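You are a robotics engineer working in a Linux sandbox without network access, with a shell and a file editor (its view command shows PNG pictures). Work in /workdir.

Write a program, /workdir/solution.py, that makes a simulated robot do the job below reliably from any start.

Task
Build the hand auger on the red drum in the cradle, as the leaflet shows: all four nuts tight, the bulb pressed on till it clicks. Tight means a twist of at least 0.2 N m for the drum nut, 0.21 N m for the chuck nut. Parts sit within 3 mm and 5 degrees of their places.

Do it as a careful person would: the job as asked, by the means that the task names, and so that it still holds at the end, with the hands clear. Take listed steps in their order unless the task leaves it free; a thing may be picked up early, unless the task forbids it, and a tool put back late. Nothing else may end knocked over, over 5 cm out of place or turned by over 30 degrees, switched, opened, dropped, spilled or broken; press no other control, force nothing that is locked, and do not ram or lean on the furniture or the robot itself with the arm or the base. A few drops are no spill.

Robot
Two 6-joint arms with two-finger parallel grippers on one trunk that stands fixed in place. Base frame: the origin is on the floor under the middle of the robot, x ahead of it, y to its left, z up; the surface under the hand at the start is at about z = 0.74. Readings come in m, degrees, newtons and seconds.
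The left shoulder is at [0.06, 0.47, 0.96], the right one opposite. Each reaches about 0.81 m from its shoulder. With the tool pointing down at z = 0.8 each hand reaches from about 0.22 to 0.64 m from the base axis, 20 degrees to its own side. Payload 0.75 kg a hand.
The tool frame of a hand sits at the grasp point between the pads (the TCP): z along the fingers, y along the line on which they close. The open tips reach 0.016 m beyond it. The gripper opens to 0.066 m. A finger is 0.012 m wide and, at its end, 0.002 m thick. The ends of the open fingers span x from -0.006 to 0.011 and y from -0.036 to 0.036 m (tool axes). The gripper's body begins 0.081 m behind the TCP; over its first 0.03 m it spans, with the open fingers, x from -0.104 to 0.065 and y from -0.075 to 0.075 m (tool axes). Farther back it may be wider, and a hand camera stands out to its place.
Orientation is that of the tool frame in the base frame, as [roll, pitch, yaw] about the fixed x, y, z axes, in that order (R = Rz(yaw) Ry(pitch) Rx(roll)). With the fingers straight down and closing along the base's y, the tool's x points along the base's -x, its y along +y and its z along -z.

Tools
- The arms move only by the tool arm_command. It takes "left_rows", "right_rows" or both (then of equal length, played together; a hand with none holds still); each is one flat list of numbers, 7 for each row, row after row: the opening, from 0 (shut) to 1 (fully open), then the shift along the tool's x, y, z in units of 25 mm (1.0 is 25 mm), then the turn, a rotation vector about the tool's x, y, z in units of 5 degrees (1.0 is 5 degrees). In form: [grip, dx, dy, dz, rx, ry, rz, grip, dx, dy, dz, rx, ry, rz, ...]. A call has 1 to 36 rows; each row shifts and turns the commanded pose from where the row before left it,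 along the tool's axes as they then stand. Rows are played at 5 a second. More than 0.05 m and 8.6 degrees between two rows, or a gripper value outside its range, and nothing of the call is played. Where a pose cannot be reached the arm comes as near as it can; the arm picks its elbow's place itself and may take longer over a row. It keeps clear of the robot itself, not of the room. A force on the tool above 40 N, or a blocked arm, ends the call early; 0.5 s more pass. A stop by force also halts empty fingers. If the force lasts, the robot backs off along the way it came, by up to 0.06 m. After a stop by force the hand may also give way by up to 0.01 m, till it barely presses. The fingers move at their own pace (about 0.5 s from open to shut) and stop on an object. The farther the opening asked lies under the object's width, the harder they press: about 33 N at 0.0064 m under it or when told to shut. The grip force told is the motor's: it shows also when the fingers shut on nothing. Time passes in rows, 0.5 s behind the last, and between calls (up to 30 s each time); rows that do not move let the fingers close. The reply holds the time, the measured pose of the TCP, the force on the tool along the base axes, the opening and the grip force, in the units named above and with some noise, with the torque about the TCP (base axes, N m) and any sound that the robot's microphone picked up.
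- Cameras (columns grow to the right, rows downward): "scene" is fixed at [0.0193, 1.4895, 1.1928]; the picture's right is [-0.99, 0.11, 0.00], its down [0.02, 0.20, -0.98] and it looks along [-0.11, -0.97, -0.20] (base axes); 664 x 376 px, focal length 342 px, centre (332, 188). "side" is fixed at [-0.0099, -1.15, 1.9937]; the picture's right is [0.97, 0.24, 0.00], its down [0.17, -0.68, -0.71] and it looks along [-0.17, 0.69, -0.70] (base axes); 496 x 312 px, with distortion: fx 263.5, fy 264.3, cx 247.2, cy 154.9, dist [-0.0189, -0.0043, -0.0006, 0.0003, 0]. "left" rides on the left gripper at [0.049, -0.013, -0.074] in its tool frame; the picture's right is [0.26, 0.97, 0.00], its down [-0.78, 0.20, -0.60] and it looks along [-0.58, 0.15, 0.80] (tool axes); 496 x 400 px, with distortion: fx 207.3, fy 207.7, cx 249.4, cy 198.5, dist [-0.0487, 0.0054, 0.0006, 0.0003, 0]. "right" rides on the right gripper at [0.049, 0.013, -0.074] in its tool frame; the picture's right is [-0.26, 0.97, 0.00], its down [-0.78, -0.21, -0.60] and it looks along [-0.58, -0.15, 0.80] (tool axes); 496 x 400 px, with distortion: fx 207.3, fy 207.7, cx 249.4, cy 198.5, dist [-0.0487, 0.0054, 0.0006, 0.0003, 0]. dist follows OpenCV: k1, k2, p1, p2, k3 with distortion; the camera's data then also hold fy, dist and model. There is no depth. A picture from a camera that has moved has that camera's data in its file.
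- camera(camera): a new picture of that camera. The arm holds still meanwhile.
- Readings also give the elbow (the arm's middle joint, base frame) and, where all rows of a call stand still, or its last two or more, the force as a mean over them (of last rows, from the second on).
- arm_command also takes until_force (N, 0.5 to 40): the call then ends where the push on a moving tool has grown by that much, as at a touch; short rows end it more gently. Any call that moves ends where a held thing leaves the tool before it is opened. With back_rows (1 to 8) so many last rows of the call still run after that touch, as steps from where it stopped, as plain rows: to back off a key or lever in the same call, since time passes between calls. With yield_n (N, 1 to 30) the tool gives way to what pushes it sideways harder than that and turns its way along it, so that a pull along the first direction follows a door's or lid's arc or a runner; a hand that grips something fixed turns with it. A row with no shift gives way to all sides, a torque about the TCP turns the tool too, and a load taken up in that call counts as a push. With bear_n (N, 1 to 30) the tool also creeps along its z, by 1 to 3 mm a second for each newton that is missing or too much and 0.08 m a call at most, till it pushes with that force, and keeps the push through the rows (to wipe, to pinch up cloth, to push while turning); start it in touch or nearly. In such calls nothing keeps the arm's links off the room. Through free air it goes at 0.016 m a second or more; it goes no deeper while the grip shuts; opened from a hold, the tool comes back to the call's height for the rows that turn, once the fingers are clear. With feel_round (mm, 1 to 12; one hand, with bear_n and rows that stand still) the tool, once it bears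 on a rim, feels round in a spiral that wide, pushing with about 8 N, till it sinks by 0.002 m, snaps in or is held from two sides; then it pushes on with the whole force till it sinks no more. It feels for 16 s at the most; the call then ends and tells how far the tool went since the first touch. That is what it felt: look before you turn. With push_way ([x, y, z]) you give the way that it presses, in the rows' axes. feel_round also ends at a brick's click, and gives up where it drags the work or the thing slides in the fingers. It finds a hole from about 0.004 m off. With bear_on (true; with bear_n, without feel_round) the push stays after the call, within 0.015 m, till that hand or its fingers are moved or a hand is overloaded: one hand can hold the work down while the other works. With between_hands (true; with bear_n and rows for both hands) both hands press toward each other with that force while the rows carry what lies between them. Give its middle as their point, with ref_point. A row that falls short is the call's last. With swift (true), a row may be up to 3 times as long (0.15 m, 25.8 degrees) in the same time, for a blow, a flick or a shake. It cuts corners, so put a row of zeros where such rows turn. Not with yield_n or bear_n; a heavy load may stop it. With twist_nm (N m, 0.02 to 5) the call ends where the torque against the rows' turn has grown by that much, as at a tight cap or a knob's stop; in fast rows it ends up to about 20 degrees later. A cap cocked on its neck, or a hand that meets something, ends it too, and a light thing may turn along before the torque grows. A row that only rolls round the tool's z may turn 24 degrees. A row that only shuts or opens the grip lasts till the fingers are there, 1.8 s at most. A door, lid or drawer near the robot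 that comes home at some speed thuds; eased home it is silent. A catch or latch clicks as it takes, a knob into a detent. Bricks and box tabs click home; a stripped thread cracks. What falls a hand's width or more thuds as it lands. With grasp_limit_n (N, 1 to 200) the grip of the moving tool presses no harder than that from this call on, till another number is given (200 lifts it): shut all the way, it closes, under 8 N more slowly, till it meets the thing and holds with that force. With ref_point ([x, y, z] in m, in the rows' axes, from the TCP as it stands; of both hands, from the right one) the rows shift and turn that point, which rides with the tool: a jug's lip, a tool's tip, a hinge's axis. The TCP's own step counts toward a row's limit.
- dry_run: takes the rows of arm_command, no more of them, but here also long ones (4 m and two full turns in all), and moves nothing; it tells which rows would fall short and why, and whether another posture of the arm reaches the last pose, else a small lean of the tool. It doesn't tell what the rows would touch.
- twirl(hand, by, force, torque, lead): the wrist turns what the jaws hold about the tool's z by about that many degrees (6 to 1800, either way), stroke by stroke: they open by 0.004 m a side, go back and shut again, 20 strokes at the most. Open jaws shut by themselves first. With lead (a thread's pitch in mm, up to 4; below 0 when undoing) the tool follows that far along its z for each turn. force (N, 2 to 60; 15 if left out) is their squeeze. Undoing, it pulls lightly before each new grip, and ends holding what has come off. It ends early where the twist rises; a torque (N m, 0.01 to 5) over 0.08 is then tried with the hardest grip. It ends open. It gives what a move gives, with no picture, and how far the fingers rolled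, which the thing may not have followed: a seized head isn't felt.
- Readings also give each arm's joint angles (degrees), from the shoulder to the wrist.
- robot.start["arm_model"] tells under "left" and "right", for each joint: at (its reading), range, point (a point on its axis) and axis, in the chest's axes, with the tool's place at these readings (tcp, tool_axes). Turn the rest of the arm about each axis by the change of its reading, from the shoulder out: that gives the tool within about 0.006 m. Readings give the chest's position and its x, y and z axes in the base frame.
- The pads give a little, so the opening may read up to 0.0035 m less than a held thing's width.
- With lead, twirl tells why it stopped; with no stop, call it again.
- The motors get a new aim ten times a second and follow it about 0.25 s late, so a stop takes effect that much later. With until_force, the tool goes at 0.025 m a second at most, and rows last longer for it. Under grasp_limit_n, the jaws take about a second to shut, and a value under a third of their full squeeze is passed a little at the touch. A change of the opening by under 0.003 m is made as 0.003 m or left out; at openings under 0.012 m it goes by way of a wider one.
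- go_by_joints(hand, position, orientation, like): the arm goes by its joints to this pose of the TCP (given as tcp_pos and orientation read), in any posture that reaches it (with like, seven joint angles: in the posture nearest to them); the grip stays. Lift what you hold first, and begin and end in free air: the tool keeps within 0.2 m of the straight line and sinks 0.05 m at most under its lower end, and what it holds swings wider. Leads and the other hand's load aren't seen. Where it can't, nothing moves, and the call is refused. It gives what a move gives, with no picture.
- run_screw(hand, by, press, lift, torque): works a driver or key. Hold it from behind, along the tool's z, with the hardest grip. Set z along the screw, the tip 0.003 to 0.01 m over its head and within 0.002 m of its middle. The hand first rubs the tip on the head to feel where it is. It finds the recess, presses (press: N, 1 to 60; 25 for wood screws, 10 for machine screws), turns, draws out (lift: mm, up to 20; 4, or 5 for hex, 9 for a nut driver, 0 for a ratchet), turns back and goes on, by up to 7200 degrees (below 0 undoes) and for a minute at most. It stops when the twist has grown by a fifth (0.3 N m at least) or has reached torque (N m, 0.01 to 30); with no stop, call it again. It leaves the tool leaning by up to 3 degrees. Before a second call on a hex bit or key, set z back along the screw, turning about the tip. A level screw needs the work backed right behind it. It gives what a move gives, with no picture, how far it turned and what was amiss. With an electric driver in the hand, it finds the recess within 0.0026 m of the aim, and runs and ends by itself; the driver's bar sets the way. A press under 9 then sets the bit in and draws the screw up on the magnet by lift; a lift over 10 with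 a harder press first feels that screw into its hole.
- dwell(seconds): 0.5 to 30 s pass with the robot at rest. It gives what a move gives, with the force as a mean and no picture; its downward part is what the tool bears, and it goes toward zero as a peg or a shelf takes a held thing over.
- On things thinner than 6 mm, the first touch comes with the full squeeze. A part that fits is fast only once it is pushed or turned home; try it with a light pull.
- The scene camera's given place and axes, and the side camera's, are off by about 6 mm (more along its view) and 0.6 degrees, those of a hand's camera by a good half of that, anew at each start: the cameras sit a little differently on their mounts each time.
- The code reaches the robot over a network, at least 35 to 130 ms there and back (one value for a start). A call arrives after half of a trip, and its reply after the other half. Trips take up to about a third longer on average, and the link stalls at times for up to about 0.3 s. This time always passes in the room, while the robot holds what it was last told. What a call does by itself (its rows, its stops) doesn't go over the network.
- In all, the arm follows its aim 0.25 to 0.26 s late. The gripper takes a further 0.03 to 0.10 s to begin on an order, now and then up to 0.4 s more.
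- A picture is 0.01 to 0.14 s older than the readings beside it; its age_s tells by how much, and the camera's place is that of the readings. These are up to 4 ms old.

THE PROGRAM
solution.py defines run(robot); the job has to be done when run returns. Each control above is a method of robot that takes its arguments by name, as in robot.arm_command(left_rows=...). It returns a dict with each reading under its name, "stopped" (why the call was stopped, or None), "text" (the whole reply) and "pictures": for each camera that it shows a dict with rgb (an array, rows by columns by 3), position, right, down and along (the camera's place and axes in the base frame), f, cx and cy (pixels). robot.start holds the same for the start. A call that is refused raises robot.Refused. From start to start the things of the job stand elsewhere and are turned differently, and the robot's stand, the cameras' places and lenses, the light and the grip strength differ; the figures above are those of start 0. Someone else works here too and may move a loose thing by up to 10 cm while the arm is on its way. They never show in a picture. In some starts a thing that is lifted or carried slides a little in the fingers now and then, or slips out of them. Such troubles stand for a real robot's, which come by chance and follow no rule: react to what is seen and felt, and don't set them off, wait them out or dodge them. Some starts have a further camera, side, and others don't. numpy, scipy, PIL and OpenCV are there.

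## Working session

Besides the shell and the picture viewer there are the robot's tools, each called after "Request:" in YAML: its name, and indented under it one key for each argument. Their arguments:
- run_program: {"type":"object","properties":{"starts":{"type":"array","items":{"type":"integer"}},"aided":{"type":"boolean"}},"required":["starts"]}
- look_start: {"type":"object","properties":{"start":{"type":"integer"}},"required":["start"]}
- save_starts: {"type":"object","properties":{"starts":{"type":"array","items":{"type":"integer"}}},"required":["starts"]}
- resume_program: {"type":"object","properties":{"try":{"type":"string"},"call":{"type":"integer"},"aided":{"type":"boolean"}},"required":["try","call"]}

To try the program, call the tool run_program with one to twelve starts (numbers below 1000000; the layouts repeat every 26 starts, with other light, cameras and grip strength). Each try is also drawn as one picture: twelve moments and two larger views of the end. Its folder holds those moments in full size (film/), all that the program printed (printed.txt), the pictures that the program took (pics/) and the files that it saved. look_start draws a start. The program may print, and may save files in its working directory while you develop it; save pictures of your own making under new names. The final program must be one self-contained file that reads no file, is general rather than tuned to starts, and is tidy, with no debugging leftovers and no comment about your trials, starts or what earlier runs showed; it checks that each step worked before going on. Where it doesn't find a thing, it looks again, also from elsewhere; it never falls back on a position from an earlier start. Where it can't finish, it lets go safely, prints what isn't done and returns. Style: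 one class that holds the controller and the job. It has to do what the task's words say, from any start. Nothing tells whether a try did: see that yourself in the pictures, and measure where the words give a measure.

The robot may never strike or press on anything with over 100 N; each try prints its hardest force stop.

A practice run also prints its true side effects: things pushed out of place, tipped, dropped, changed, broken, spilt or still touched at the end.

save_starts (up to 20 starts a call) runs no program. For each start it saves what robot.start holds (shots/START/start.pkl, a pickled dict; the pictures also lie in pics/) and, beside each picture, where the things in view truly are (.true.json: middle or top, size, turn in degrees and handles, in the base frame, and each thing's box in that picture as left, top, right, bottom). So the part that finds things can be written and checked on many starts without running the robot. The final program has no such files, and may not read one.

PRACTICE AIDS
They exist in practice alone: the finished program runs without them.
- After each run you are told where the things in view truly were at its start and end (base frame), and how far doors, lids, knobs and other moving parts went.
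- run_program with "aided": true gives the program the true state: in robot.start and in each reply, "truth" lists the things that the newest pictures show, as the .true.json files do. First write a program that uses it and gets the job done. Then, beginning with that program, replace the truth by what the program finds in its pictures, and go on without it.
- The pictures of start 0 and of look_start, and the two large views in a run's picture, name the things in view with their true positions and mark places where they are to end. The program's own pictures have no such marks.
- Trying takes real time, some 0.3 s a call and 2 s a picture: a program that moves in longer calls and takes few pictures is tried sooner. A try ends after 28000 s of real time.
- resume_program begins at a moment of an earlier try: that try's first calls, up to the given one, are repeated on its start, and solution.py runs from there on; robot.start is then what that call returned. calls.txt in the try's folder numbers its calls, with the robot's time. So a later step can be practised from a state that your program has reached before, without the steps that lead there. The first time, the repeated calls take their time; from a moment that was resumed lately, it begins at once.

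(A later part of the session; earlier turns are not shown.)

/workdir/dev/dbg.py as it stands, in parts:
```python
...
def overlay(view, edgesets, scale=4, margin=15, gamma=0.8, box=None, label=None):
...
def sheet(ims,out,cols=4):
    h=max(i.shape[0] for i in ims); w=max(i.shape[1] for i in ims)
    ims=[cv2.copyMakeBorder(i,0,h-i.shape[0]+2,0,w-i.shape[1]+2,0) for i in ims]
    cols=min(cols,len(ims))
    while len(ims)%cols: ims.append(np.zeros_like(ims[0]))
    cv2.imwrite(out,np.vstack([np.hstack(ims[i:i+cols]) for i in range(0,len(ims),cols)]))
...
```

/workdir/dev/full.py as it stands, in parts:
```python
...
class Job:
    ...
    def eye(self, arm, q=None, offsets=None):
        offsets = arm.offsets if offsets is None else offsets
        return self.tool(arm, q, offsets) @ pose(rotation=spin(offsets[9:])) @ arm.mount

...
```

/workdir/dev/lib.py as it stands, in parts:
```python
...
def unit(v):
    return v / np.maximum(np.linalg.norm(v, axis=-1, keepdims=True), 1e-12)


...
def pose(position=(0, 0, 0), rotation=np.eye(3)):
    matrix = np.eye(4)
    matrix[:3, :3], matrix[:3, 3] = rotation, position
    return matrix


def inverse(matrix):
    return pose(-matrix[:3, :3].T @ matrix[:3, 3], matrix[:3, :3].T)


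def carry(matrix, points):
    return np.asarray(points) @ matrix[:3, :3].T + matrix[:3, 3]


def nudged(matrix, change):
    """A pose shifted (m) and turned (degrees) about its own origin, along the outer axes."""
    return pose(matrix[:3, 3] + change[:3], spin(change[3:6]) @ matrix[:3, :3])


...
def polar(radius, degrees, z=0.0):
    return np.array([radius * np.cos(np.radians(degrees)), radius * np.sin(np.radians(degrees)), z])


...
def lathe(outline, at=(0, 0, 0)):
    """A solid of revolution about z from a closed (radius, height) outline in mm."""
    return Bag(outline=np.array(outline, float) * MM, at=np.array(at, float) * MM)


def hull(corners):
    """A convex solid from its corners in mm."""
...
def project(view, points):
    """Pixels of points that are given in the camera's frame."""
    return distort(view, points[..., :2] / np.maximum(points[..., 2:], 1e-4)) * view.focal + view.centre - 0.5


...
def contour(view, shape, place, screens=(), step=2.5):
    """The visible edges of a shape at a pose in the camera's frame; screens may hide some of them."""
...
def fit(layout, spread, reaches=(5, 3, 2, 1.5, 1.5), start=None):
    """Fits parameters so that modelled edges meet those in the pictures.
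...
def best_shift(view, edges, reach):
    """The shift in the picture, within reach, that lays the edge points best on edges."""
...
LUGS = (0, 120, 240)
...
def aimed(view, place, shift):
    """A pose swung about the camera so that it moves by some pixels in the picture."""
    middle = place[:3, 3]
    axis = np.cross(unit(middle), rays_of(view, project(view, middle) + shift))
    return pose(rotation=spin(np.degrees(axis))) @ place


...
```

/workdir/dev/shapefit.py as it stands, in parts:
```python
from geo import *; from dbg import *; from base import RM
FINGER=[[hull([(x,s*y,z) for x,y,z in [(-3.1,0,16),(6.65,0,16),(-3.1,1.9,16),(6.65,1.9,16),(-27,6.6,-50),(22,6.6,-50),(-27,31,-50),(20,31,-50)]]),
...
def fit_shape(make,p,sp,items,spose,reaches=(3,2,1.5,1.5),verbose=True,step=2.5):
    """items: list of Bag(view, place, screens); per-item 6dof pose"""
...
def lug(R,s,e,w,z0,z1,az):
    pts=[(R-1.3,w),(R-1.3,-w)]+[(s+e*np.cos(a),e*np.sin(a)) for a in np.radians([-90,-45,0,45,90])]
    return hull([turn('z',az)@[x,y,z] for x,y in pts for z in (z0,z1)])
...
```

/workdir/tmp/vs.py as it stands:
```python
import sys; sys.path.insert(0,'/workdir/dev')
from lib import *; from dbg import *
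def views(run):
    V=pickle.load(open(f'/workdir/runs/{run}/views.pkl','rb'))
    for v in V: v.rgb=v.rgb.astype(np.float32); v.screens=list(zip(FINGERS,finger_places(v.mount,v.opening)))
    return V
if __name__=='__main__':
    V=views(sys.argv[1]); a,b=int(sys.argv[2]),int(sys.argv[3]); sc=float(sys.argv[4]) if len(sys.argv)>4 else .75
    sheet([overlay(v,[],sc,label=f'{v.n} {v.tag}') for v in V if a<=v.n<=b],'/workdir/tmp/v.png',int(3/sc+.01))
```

View /workdir/tmp/v2.png

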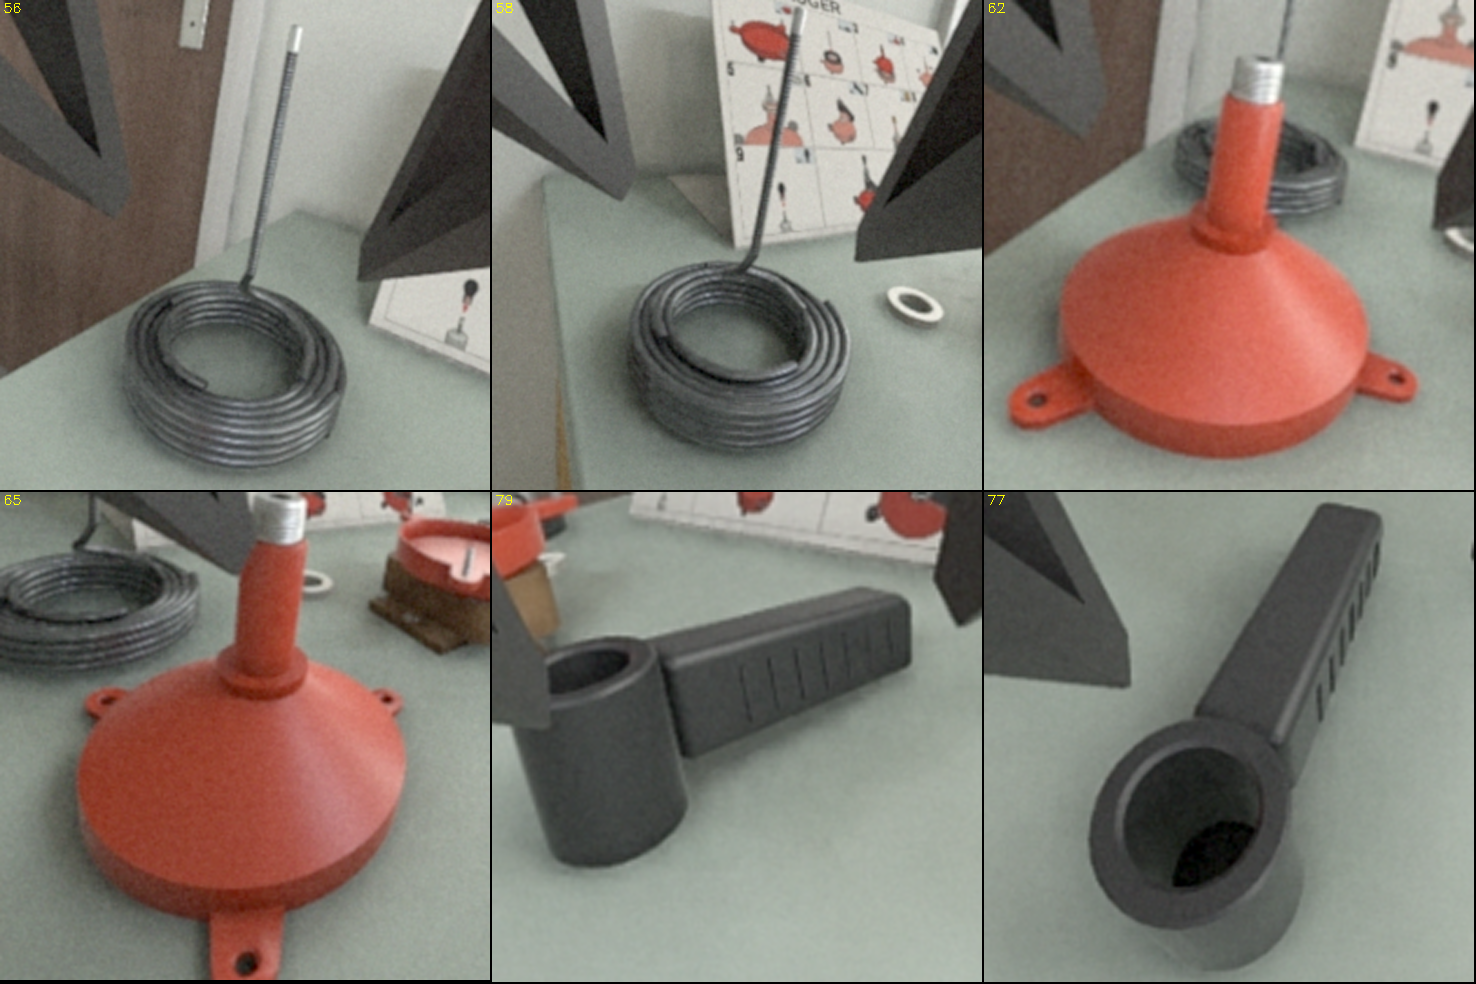

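View /workdir/tmp/v.png

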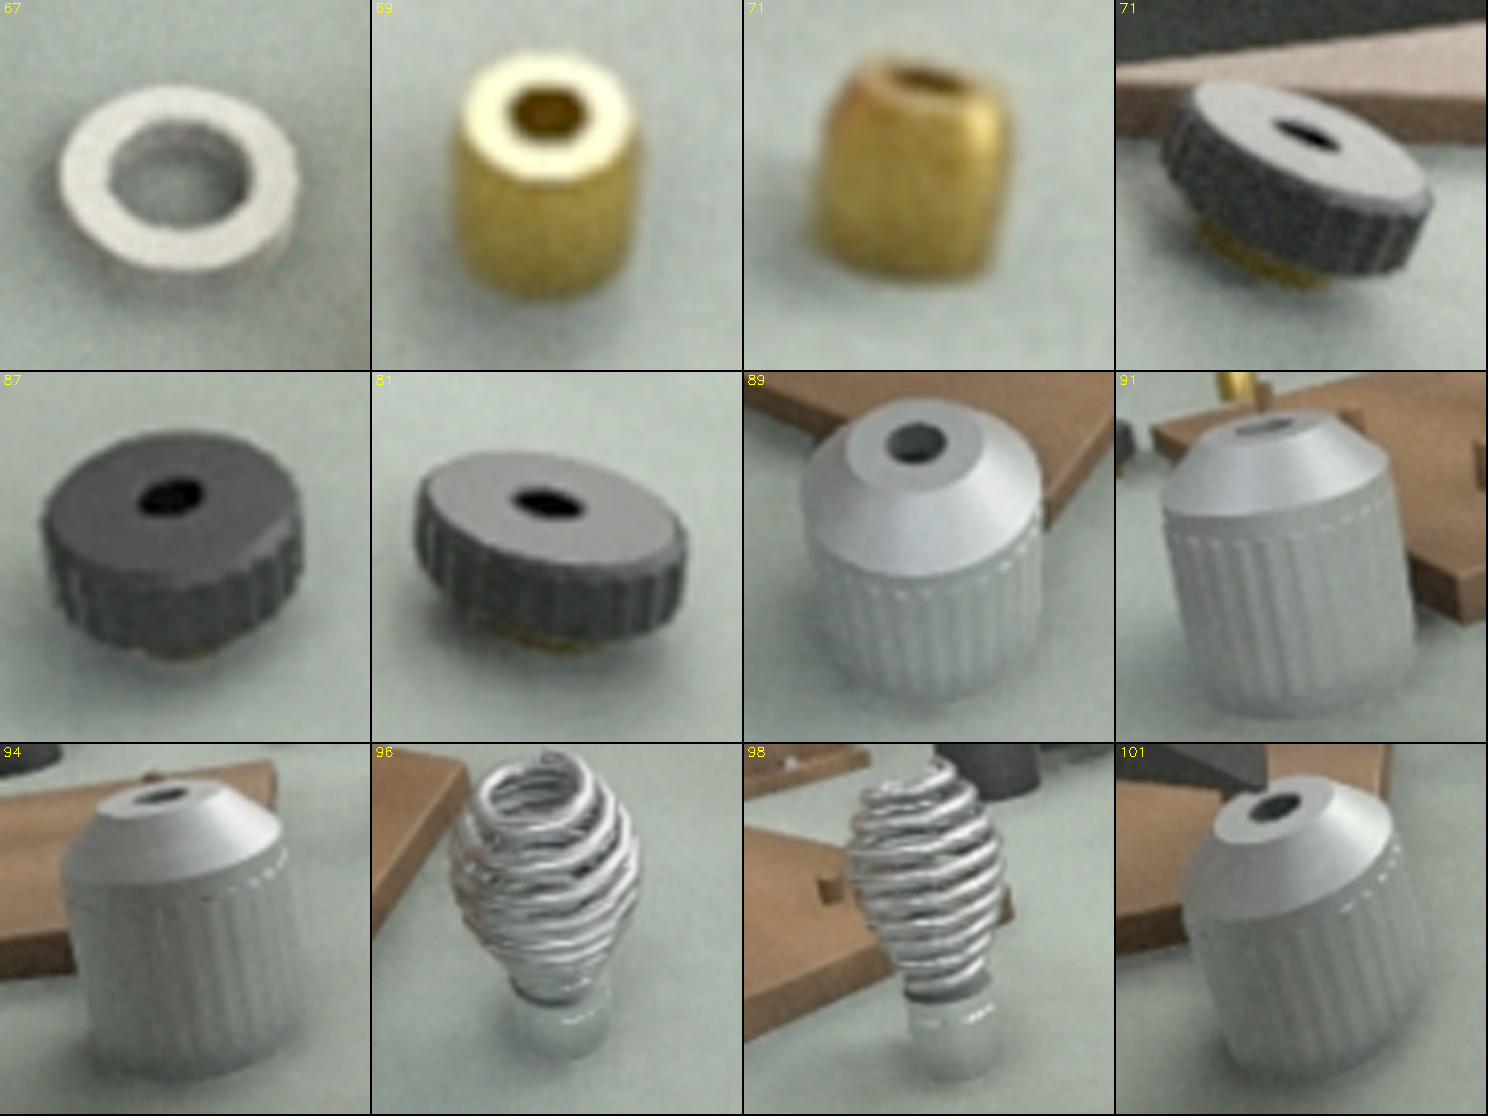

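```bash
cd /workdir; sed -i 's/^from geo import \*; from dbg import \*; from base import RM/from lib import *; from dbg import */' dev/shapefit.py
cat > tmp/s1.py <<'E'
import sys; sys.path.insert(0,'/workdir/tmp')
from vs import *
from shapefit import fit_shape
def lugc(az,t,hr):
    return [lug(az,0,t), lathe([(0,t),(hr,t),(hr,t+.01),(0,t+.01)],polar(82,az))]
def cover(p):
    R,h1,r2,h2,rc,hc,rn,hn,rt,ht,rb,t,hr=p
    return [lathe([(0,0),(R,0),(R,h1),(r2,h2),(rc,h2+.01),(rc,hc),(rn,hc),(rn,hn),(rt,hn),(rt,ht),(rb,ht),(rb,90),(0,90)])]+sum([lugc(a,t,hr) for a in LUGS],[])
def coil(p):
    R,H,ri,c,rc,h0,ht=p
    return [lathe([(ri,0),(R-c,0),(R,c),(R,H-c),(R-c,H),(ri+c,H),(ri,H-c)]),lathe([(0,h0),(rc,h0),(rc,ht),(0,ht)])]
def ring(p):
    R,r,H=p; return [lathe([(r,0),(R,0),(R,H),(r,H)])]
def collet(p):
    R,h,rt,H,r=p; return [lathe([(r,0),(R,0),(R,h),(rt,H),(r,H)])]
def nut(p):
    R,h0,H,c,r,rh=p; return [lathe([(r,0),(rh,0),(rh,h0),(R-c,h0),(R,h0+c),(R,H-c),(R-c,H),(r,H)])]
def chuck(p):
    R,h,rt,H,r,c=p; return [lathe([(r,0),(R-c,0),(R,c),(R,h),(rt,H),(r,H)])]
def bulb(p):
    rs,hs,r0,r1,r2,r3,r4,H=p; return [lathe([(0,0),(rs,0),(rs,hs),(r0,hs),(r1,22),(r2,30),(r3,38),(r4,H),(0,H)])]
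def grip(p):
    R,r,H,L,w0,w1,b0,b1,t0,t1=p; c=1.5
    pts=[]
    for x,w,b,t in ((R-2.5,w0,b0,t0),(L,w1,b1,t1)):
        for s in (1,-1): pts+=[(x,s*w,b+c),(x,s*w,t-c),(x,s*(w-c),b),(x,s*(w-c),t)]
    return [lathe([(r,0),(R,0),(R,H),(r,H)]),hull(pts)]
M=dict(cover=(cover,[67,14,17,53,18,58,12,112,10,128,4.5,5.5,3.8],[.05,3,3,4,3,4,2,4,2,1,2,1,1]),
 coil=(coil,[62,32,36,2,3.1,56,196],[2,5,4,.3,1,.1,.5]),
 ring=(ring,[21,12.7,8],[.3,1,2]), collet=(collet,[8,9,6.5,14,3.3],[.3,2,1,.5,1]),
 nut=(nut,[12.4,6,15,.7,3,7],[.2,2,.5,.2,1,2]), chuck=(chuck,[16,27,9,36,4,1],[.3,3,2,.5,1,.3]),
 bulb=(bulb,[6.5,12,5.5,9,12,10.5,6.5,46],[1,3,1,2,1,2,2,1]), grip=(grip,[19.5,12.8,46,114,10,8,18,24,44,44],[.5,1,.5,1,3,3,5,5,2,3]))
name=sys.argv[1]; make,p,sp=M[name]; items=[]
for run in sys.argv[2:]:
    V=views(run)
    for k in range(3):
        I=[]
        for v in V:
            if v.n<50 or not v.tag: continue
            T=[t for n,t in v.things if n==name]
            if len(T)<=k: continue
            W=T[k].copy()
            if name=='cover' and 'start0' in run: W[:2,3]+=[.056,.025]
            pl=inverse(v.pose)@W
            if v.tag!=name and name not in('ring','nut','chuck','grip','bulb','collet'): continue
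            if np.linalg.norm(pl[:3,3])>(.16 if name not in ('coil','cover','grip') else .4) or pl[2,3]<.05: continue
            E=contour(v,make(p),pl,v.screens)
            if len(E.local)<.6*len(contour(v,make(p),pl).local) or len(E.local)<25: continue
            sh,sc=best_shift(v,E,20); 
            if sc>.2: I.append(Bag(view=v,place=aimed(v,pl,sh),screens=v.screens,W=W))
        if not I: continue
        # common world pose
        for it in I:
            r=fit(lambda x:[(it.view,make(p),nudged(it.place,x),it.screens)],[.004,.004,.004,.5,.5,.5],(4,3,2)); it.place=nudged(it.place,r.x)
        h=np.array([0,0,.01 if name not in ('cover','coil') else .03])
        A=np.zeros((3,3)); b=np.zeros(3)
        for it in I:
            d=unit(carry(it.view.pose@it.place,h)-it.view.pose[:3,3]); N=np.eye(3)-.98*np.outer(d,d); A+=N; b+=N@carry(it.view.pose@it.place,h)
        c=np.linalg.solve(A,b)-h; print(run,k,len(I),'offset',(c-I[0].W[:3,3])*1000)
        for it in I:
            pl=inverse(it.view.pose)@pose(c,it.W[:3,:3]); a=carry(it.place,h); it.place=aimed(it.view,pl,project(it.view,a)-project(it.view,carry(pl,h)))
        items+=I
rot=1 if name in('grip','cover') else .4
p=fit_shape(make,p,sp,items,[.001,.001,.001,rot,rot,rot],(4,3,2,2,1.5,1.5))
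for it in items: print(it.view.n,it.x[:3]*1000,it.x[3:],round(it.res,2))
sheet([overlay(i.view,[i.edges],370,margin=8) for i in items[:12]],'/workdir/tmp/v.png')
E
python tmp/s1.py cover 015_start0 015_start7; cp tmp/v.png tmp/v2.png; python tmp/s1.py coil 015_start0 015_start7
```

```text
015_start0 0 3 offset [-1.741  1.153  2.508]
015_start7 0 3 offset [-5.973 -2.757  2.367]
4 [ 66.991  15.218  15.751  53.456  18.114  55.025  12.079 110.871   9.386 126.791   3.745   3.988   3.264] med 0.23 0.25
3 [ 66.995  15.271  12.813  54.448  18.573  54.707  12.125 110.49    9.462 125.808   3.889   4.005   3.343] med 0.184 0.2
2 [ 66.995  15.258  12.271  54.66   18.581  54.705  12.128 110.456   9.522 125.663   3.934   5.5     3.36 ] med 0.165 0.19
2 [ 66.994  15.283  12.297  54.717  18.582  54.728  12.128 110.488   9.529 125.655   3.952   4.061   3.339] med 0.165 0.19
1.5 [ 66.994  15.271  12.322  54.704  18.566  54.708  12.097 110.453   9.512 125.781   3.964   5.5     3.366] med 0.156 0.18
1.5 [ 66.996  15.289  12.343  54.717  18.572  54.714  12.092 110.513   9.612 125.86    3.977   4.133   3.438] med 0.158 0.18
60 [ 0.011 -0.391  0.603] [-0.087  0.315 -0.503] 0.16
62 [-0.116 -0.285  0.594] [ 0.006  0.505 -0.497] 0.18
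65 [ 0.117 -0.518  0.668] [-0.354  0.498 -0.282] 0.16
58 [-0.069 -0.37   0.164] [-0.127  0.114 -0.277] 0.16
60 [-0.102 -0.226 -0.165] [-0.286 -0.104 -0.433] 0.14
63 [-0.044  0.22  -0.39 ] [-0.491  0.125 -0.323] 0.14
015_start0 0 3 offset [ 0.611  2.397 -3.646]
015_start7 0 3 offset [-6.097 -4.437 -1.351]
4 [ 61.538  30.038  37.863   1.682   2.561  55.995 196.463] med 0.656 0.8
3 [ 61.292  29.81   38.531   1.551   2.535  56.002 196.634] med 0.511 0.71
2 [ 61.221  29.975  38.614   1.611   2.519  56.003 196.46 ] med 0.466 0.53
2 [ 61.162  30.077  38.689   1.643   2.512  56.003 196.413] med 0.432 0.52
1.5 [ 61.124  30.266  38.632   1.712   2.496  56.002 196.292] med 0.431 0.52
1.5 [ 61.117  30.297  38.613   1.721   2.502  56.001 196.233] med 0.448 0.53
54 [ 0.013  0.499 -1.077] [0.015 0.054 0.054] 0.47
56 [-0.253  1.704  0.002] [ 0.009 -0.021 -0.09 ] 0.42
58 [-0.075  1.198  0.384] [0.385 0.131 0.252] 0.47
52 [ 0.12  -0.673  1.101] [ 0.12  -0.251 -0.262] 0.43
54 [-0.266  0.384  0.088] [ 0.328 -0.017 -0.289] 0.39
56 [-0.37   0.438  0.647] [ 0.208 -0.08  -0.439] 0.53
```

View /workdir/tmp/v2.png

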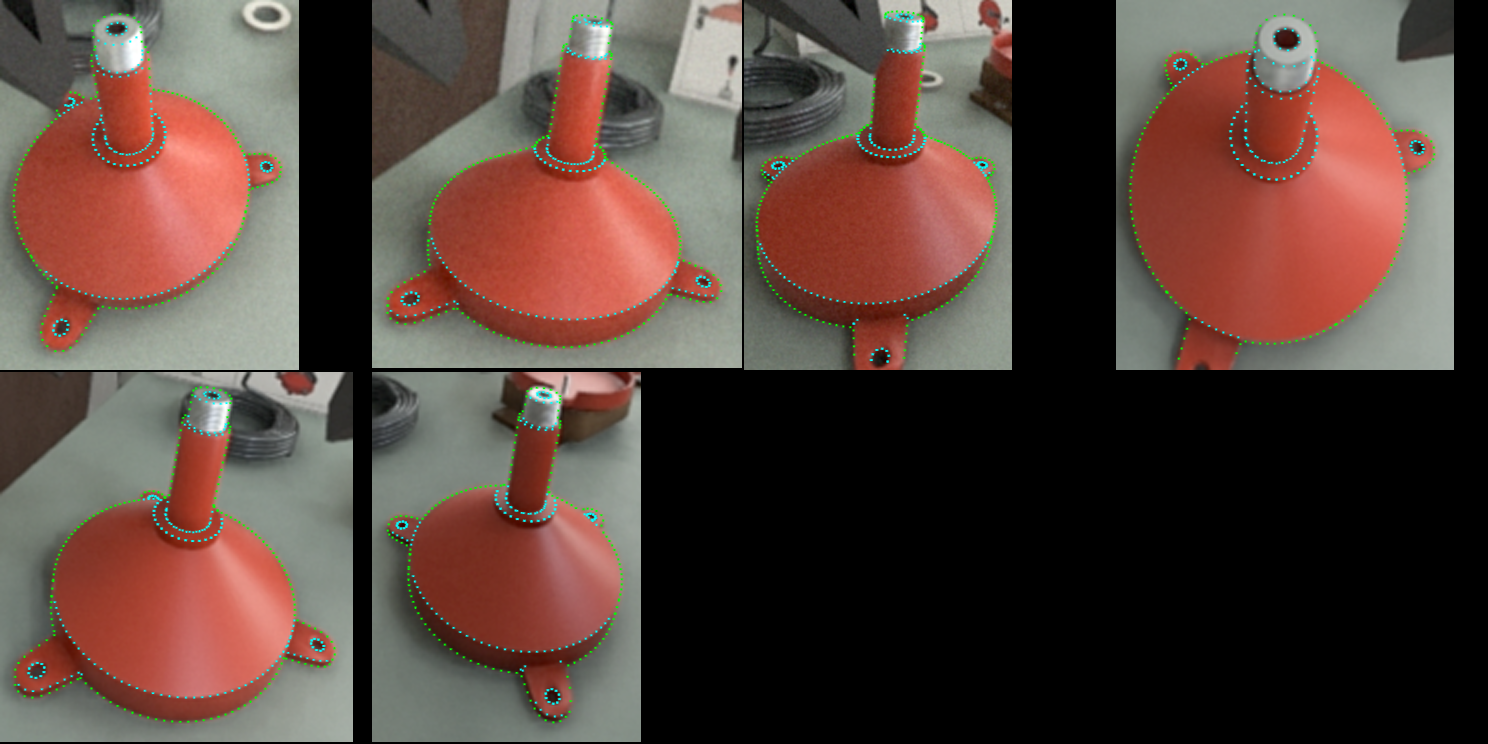

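View /workdir/tmp/v.png

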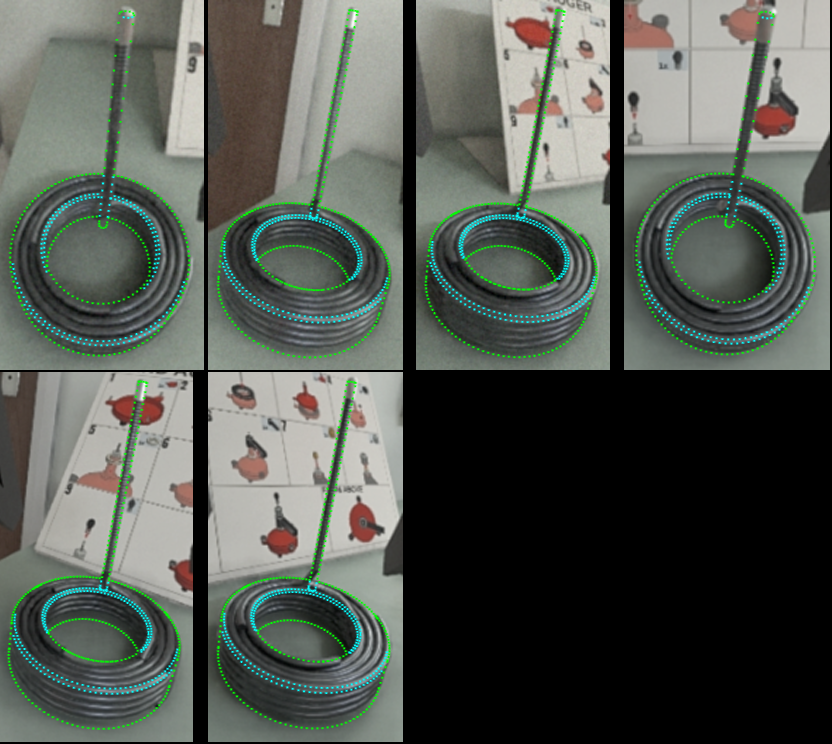

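```bash
cd /workdir; for n in ring collet nut chuck bulb grip; do echo == $n; python tmp/s1.py $n 015_start0 015_start7 | grep -v '^[432] \['; cp tmp/v.png tmp/v_$n.png; done; python - <<'E'
import cv2,numpy as np
ims=[cv2.imread(f'/workdir/tmp/v_{n}.png') for n in 'ring collet nut chuck bulb grip'.split()]
ims=[cv2.resize(i[:374],None,fx=.75,fy=.75,interpolation=cv2.INTER_AREA) for i in ims]
w=max(i.shape[1] for i in ims)
cv2.imwrite('/workdir/tmp/v.png',np.vstack([cv2.copyMakeBorder(i,0,0,0,w-i.shape[1],0) for i in ims]))
E
```

```text
== ring
== collet
015_start0 0 1 offset [ 4.655 -0.769 -2.043]
1.5 [ 7.87   9.325  6.421 14.045  3.148] med 0.087 0.09
1.5 [ 7.869  9.323  6.42  14.043  3.148] med 0.094 0.09
69 [ 0.033 -0.048  0.055] [-0.001 -0.002 -0.002] 0.09
== nut
015_start0 0 2 offset [2.41  3.558 2.026]
015_start0 1 1 offset [ 1.672  3.827 -0.054]
015_start0 2 1 offset [2.515 4.365 0.737]
015_start7 0 1 offset [-5.144 -2.827 -0.756]
1.5 [12.447  5.688 14.968  0.869  3.21   6.446] med 0.196 0.3
1.5 [12.449  5.695 14.955  0.852  3.203  6.419] med 0.18 0.3
71 [-0.113  0.023  0.128] [-0.044 -0.007  0.005] 0.3
83 [ 0.037  0.092 -0.02 ] [ 0.037 -0.021 -0.027] 0.18
85 [ 0.025  0.104 -0.004] [ 0.045 -0.007 -0.004] 0.13
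87 [-0.009  0.114 -0.152] [ 0.027 -0.006 -0.006] 0.14
67 [ 0.012  0.011 -0.049] [-0.008  0.009  0.01 ] 0.24
== chuck
015_start0 0 5 offset [4.123 4.959 3.228]
1.5 [16.022 28.846  8.897 35.881  3.834  0.881] med 0.163 0.22
1.5 [16.024 28.845  8.899 35.878  3.836  0.884] med 0.163 0.21
89 [-0.126 -0.79   0.046] [ 0.017 -0.057 -0.059] 0.12
91 [ 0.094  0.074 -0.267] [-0.065  0.013  0.009] 0.16
94 [-0.157  0.078 -0.037] [ 0.001 -0.004 -0.015] 0.16
96 [-1.1   -1.181  0.329] [0.043 0.08  0.086] 0.21
101 [-0.072 -0.003 -0.016] [-0.015 -0.022 -0.095] 0.17
== bulb
015_start0 0 2 offset [2.915 4.689 4.117]
1.5 [ 6.702 12.673  5.25   8.942 11.394 10.454  5.416 45.088] med 0.406 0.48
1.5 [ 6.702 12.686  5.272  8.934 11.472 10.422  5.41  45.077] med 0.416 0.48
96 [-0.218 -0.402  0.302] [-0.047 -0.043 -0.048] 0.35
98 [-0.293 -0.256 -0.287] [0.021 0.016 0.077] 0.48
== grip
015_start0 0 9 offset [1.826 4.595 1.551]
1.5 [ 19.015  12.787  44.619 114.     10.      7.467  18.     24.     41.714  42.908] med 0.381 0.91
1.5 [ 18.946  12.765  44.713 114.126  11.577   6.635  19.229  24.     41.24   42.918] med 0.358 0.64
69 [-0.033  0.596 -0.157] [-0.232 -0.008  0.366] 0.48
71 [-0.286  0.327 -0.174] [-0.163  0.383 -0.078] 0.64
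77 [ 0.108  0.025 -0.48 ] [ 0.179 -0.659  1.192] 0.21
79 [1.382 1.208 0.817] [ 0.292 -0.122 -0.009] 0.37
81 [-0.222 -0.218  1.006] [-0.065  0.391 -0.501] 0.32
89 [ 0.422  0.769 -0.265] [ 0.312 -0.253  0.268] 0.4
94 [ 0.332 -0.248 -0.052] [-0.156 -0.055 -0.18 ] 0.18
96 [ 0.301  0.487 -0.016] [ 0.354 -0.129 -0.001] 0.26
98 [0.18  0.481 0.046] [ 0.171 -0.023 -0.353] 0.36Traceback (most recent call last):
  File "/workdir/tmp/s1.py", line 64, in <module>
    p=fit_shape(make,p,sp,items,[.001,.001,.001,rot,rot,rot],(4,3,2,2,1.5,1.5))
  File "/workdir/dev/shapefit.py", line 25, in fit_shape
    H=np.eye(N); b=-np.r_[(p-p0)/sp,np.concatenate([it.x/spose for it in items])]; rs=[]
                                    ~~~~~~~~~~~~~~^^^^^^^^^^^^^^^^^^^^^^^^^^^^^^
ValueError: need at least one array to concatenate
```

View /workdir/tmp/v.png

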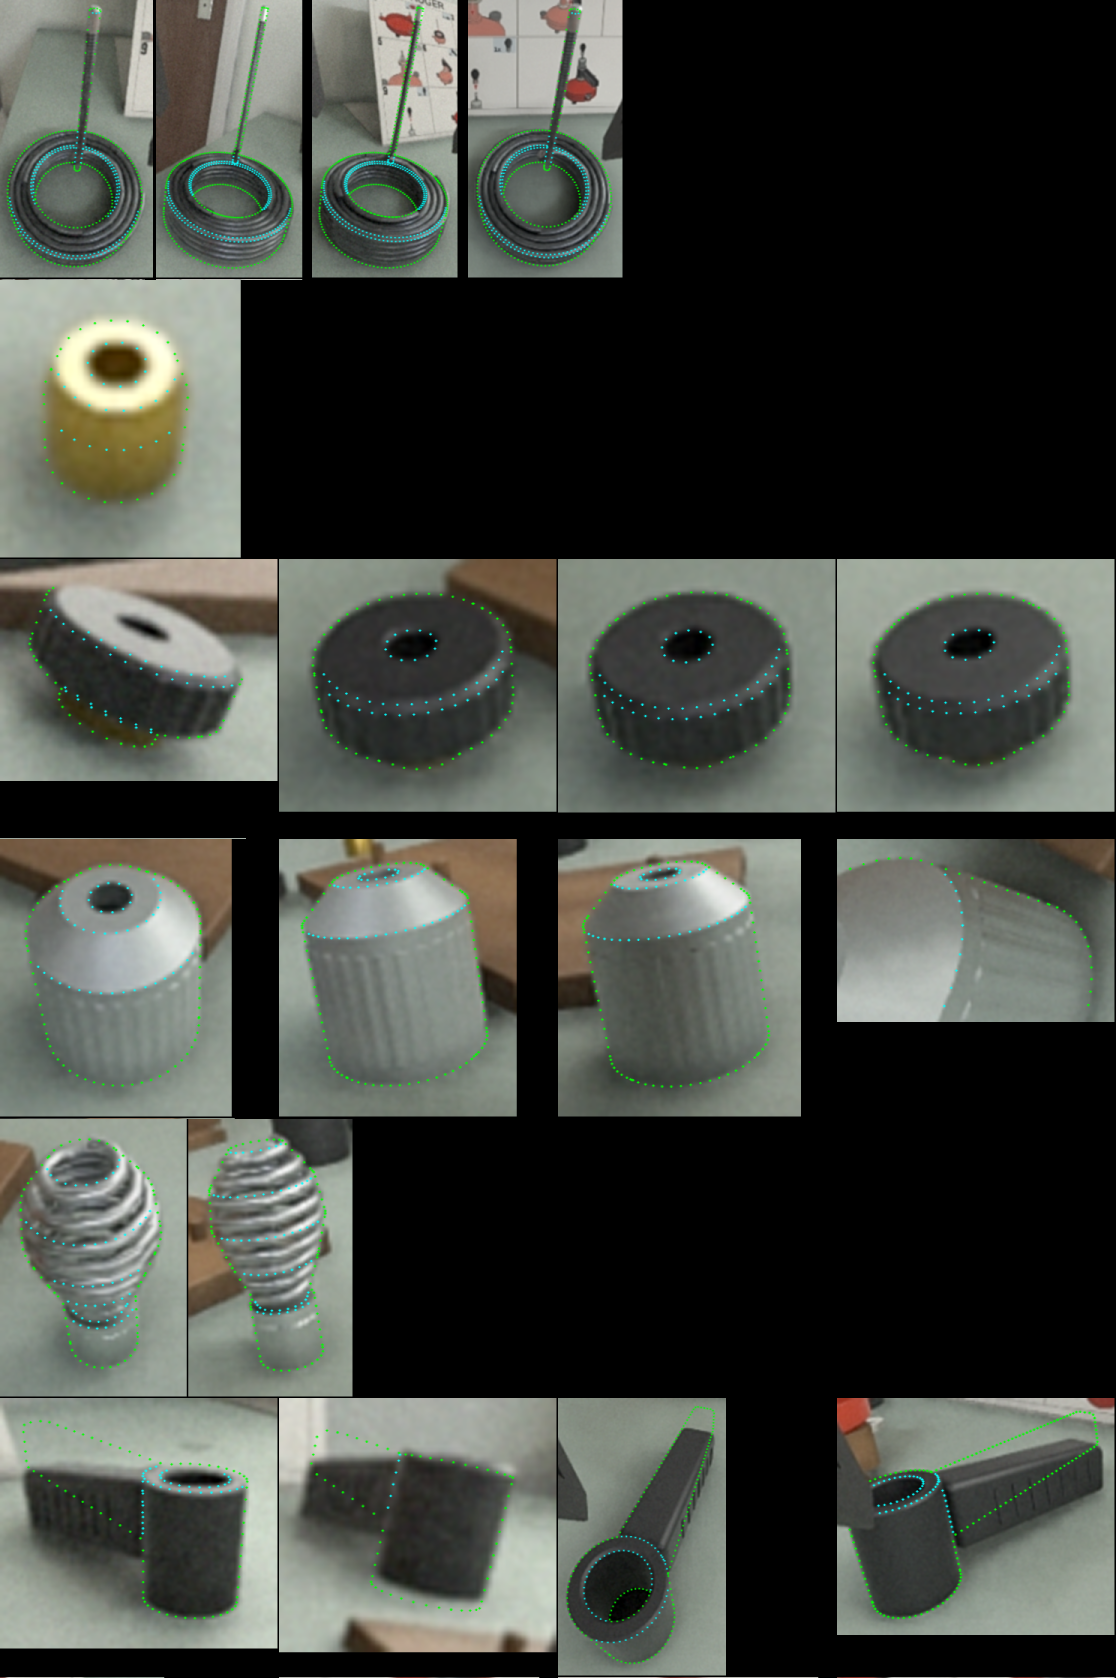

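```bash
cd /workdir; sed -i 's/grip=(grip,\[19.5,12.8,46,114,10,8,18,24,44,44\],\[.5,1,.5,1,3,3,5,5,2,3\])/grip=(grip,[19,12.8,45,114,10,10,10,1,39,27],[.5,1,.5,1,3,3,5,5,3,3])/; s/if sc>.2:/if sc>.1:/; s/\.16 if name not in/.2 if name not in/' tmp/s1.py; for n in ring grip; do echo == $n; python tmp/s1.py $n 015_start0 015_start7 | grep -v '^[432] \['; cp tmp/v.png tmp/v_$n.png; done; python - <<'E'
import cv2,numpy as np
ims=[cv2.imread(f'/workdir/tmp/v_{n}.png') for n in 'ring grip'.split()]
ims=[cv2.resize(i[:748],None,fx=.9,fy=.9,interpolation=cv2.INTER_AREA) for i in ims]
w=max(i.shape[1] for i in ims)
cv2.imwrite('/workdir/tmp/v.png',np.vstack([cv2.copyMakeBorder(i,0,0,0,w-i.shape[1],0) for i in ims]))
E
```

```text
== ring
== grip
015_start0 0 9 offset [1.006 4.467 2.748]
1.5 [ 18.845  12.425  44.006 114.     11.26   11.152  11.399  -1.132  41.582  25.417] med 0.213 0.34
1.5 [ 18.809  12.64   44.118 114.     10.     10.     11.392  -1.441  41.649  25.251] med 0.179 0.37
69 [0.237 0.702 0.021] [-0.049 -0.801  0.669] 0.37
71 [-0.141  0.26   0.11 ] [ 0.156 -0.725  0.03 ] 0.26
77 [ 0.076 -0.023 -0.434] [0.535 0.403 0.167] 0.16
79 [0.15  0.036 0.446] [0.16  1.174 0.193] 0.17
81 [-0.2   -0.43   0.784] [ 0.201  0.045 -0.422] 0.23
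89 [ 0.117  0.504 -0.15 ] [-0.172  0.304 -0.392] 0.17
94 [ 0.184  0.103 -0.029] [-0.118  0.214 -0.242] 0.15
96 [ 0.184  0.556 -0.032] [-0.221  0.673 -0.555] 0.18
98 [0.047 0.197 0.1  ] [ 0.176  0.625 -0.17 ] 0.21Traceback (most recent call last):
  File "/workdir/tmp/s1.py", line 64, in <module>
    p=fit_shape(make,p,sp,items,[.001,.001,.001,rot,rot,rot],(4,3,2,2,1.5,1.5))
  File "/workdir/dev/shapefit.py", line 25, in fit_shape
    H=np.eye(N); b=-np.r_[(p-p0)/sp,np.concatenate([it.x/spose for it in items])]; rs=[]
                                    ~~~~~~~~~~~~~~^^^^^^^^^^^^^^^^^^^^^^^^^^^^^^
ValueError: need at least one array to concatenate
```

View /workdir/tmp/v.png

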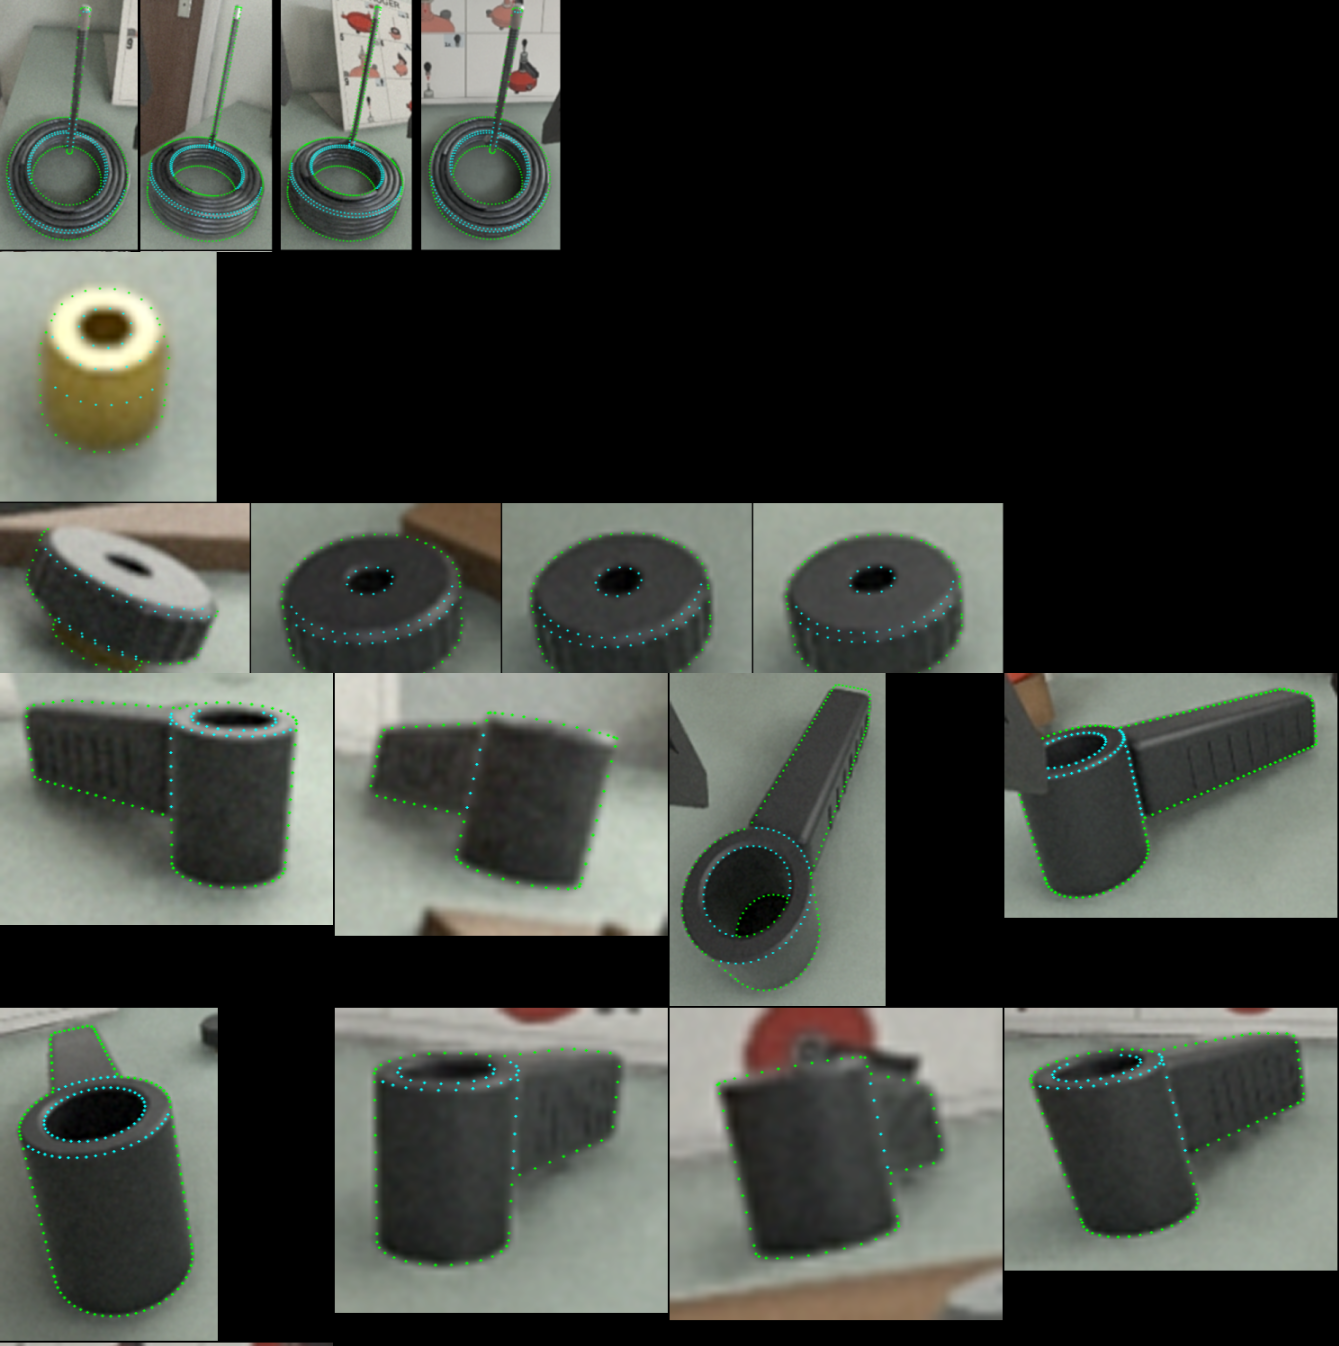

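```bash
cd /workdir; cat > tmp/a.py <<'E'
import sys; sys.path.insert(0,'/workdir/tmp')
from vs import *
S=[lathe([(12.7,0),(21,0),(21,8),(12.7,8)])]; ims=[]
for run in ('015_start0','015_start7'):
  for v in views(run):
    W=[t for n,t in v.things if n=='ring'][0]; pl=inverse(v.pose)@W
    if pl[2,3]<.05 or np.linalg.norm(pl[:3,3])>.3: continue
    E=contour(v,S,pl,v.screens)
    if len(E.local)<30: continue
    sh,sc=best_shift(v,E,12); print(v.n,np.linalg.norm(pl[:3,3]).round(3),len(E.local),sh,sc)
    ims.append(overlay(v,[contour(v,S,aimed(v,pl,sh),v.screens)],240,margin=8))
sheet(ims[:18],'tmp/v.png',6)
E
python tmp/a.py
```

```text
22 0.227 113 [12  3] 0.4368776036830096
24 0.269 93 [12 -4] 0.5259809614367332
67 0.218 116 [1 2] 0.5976654541206236
41 0.282 89 [2 2] 0.630403789148896
65 0.244 104 [-6 -1] 0.60598087662547
```

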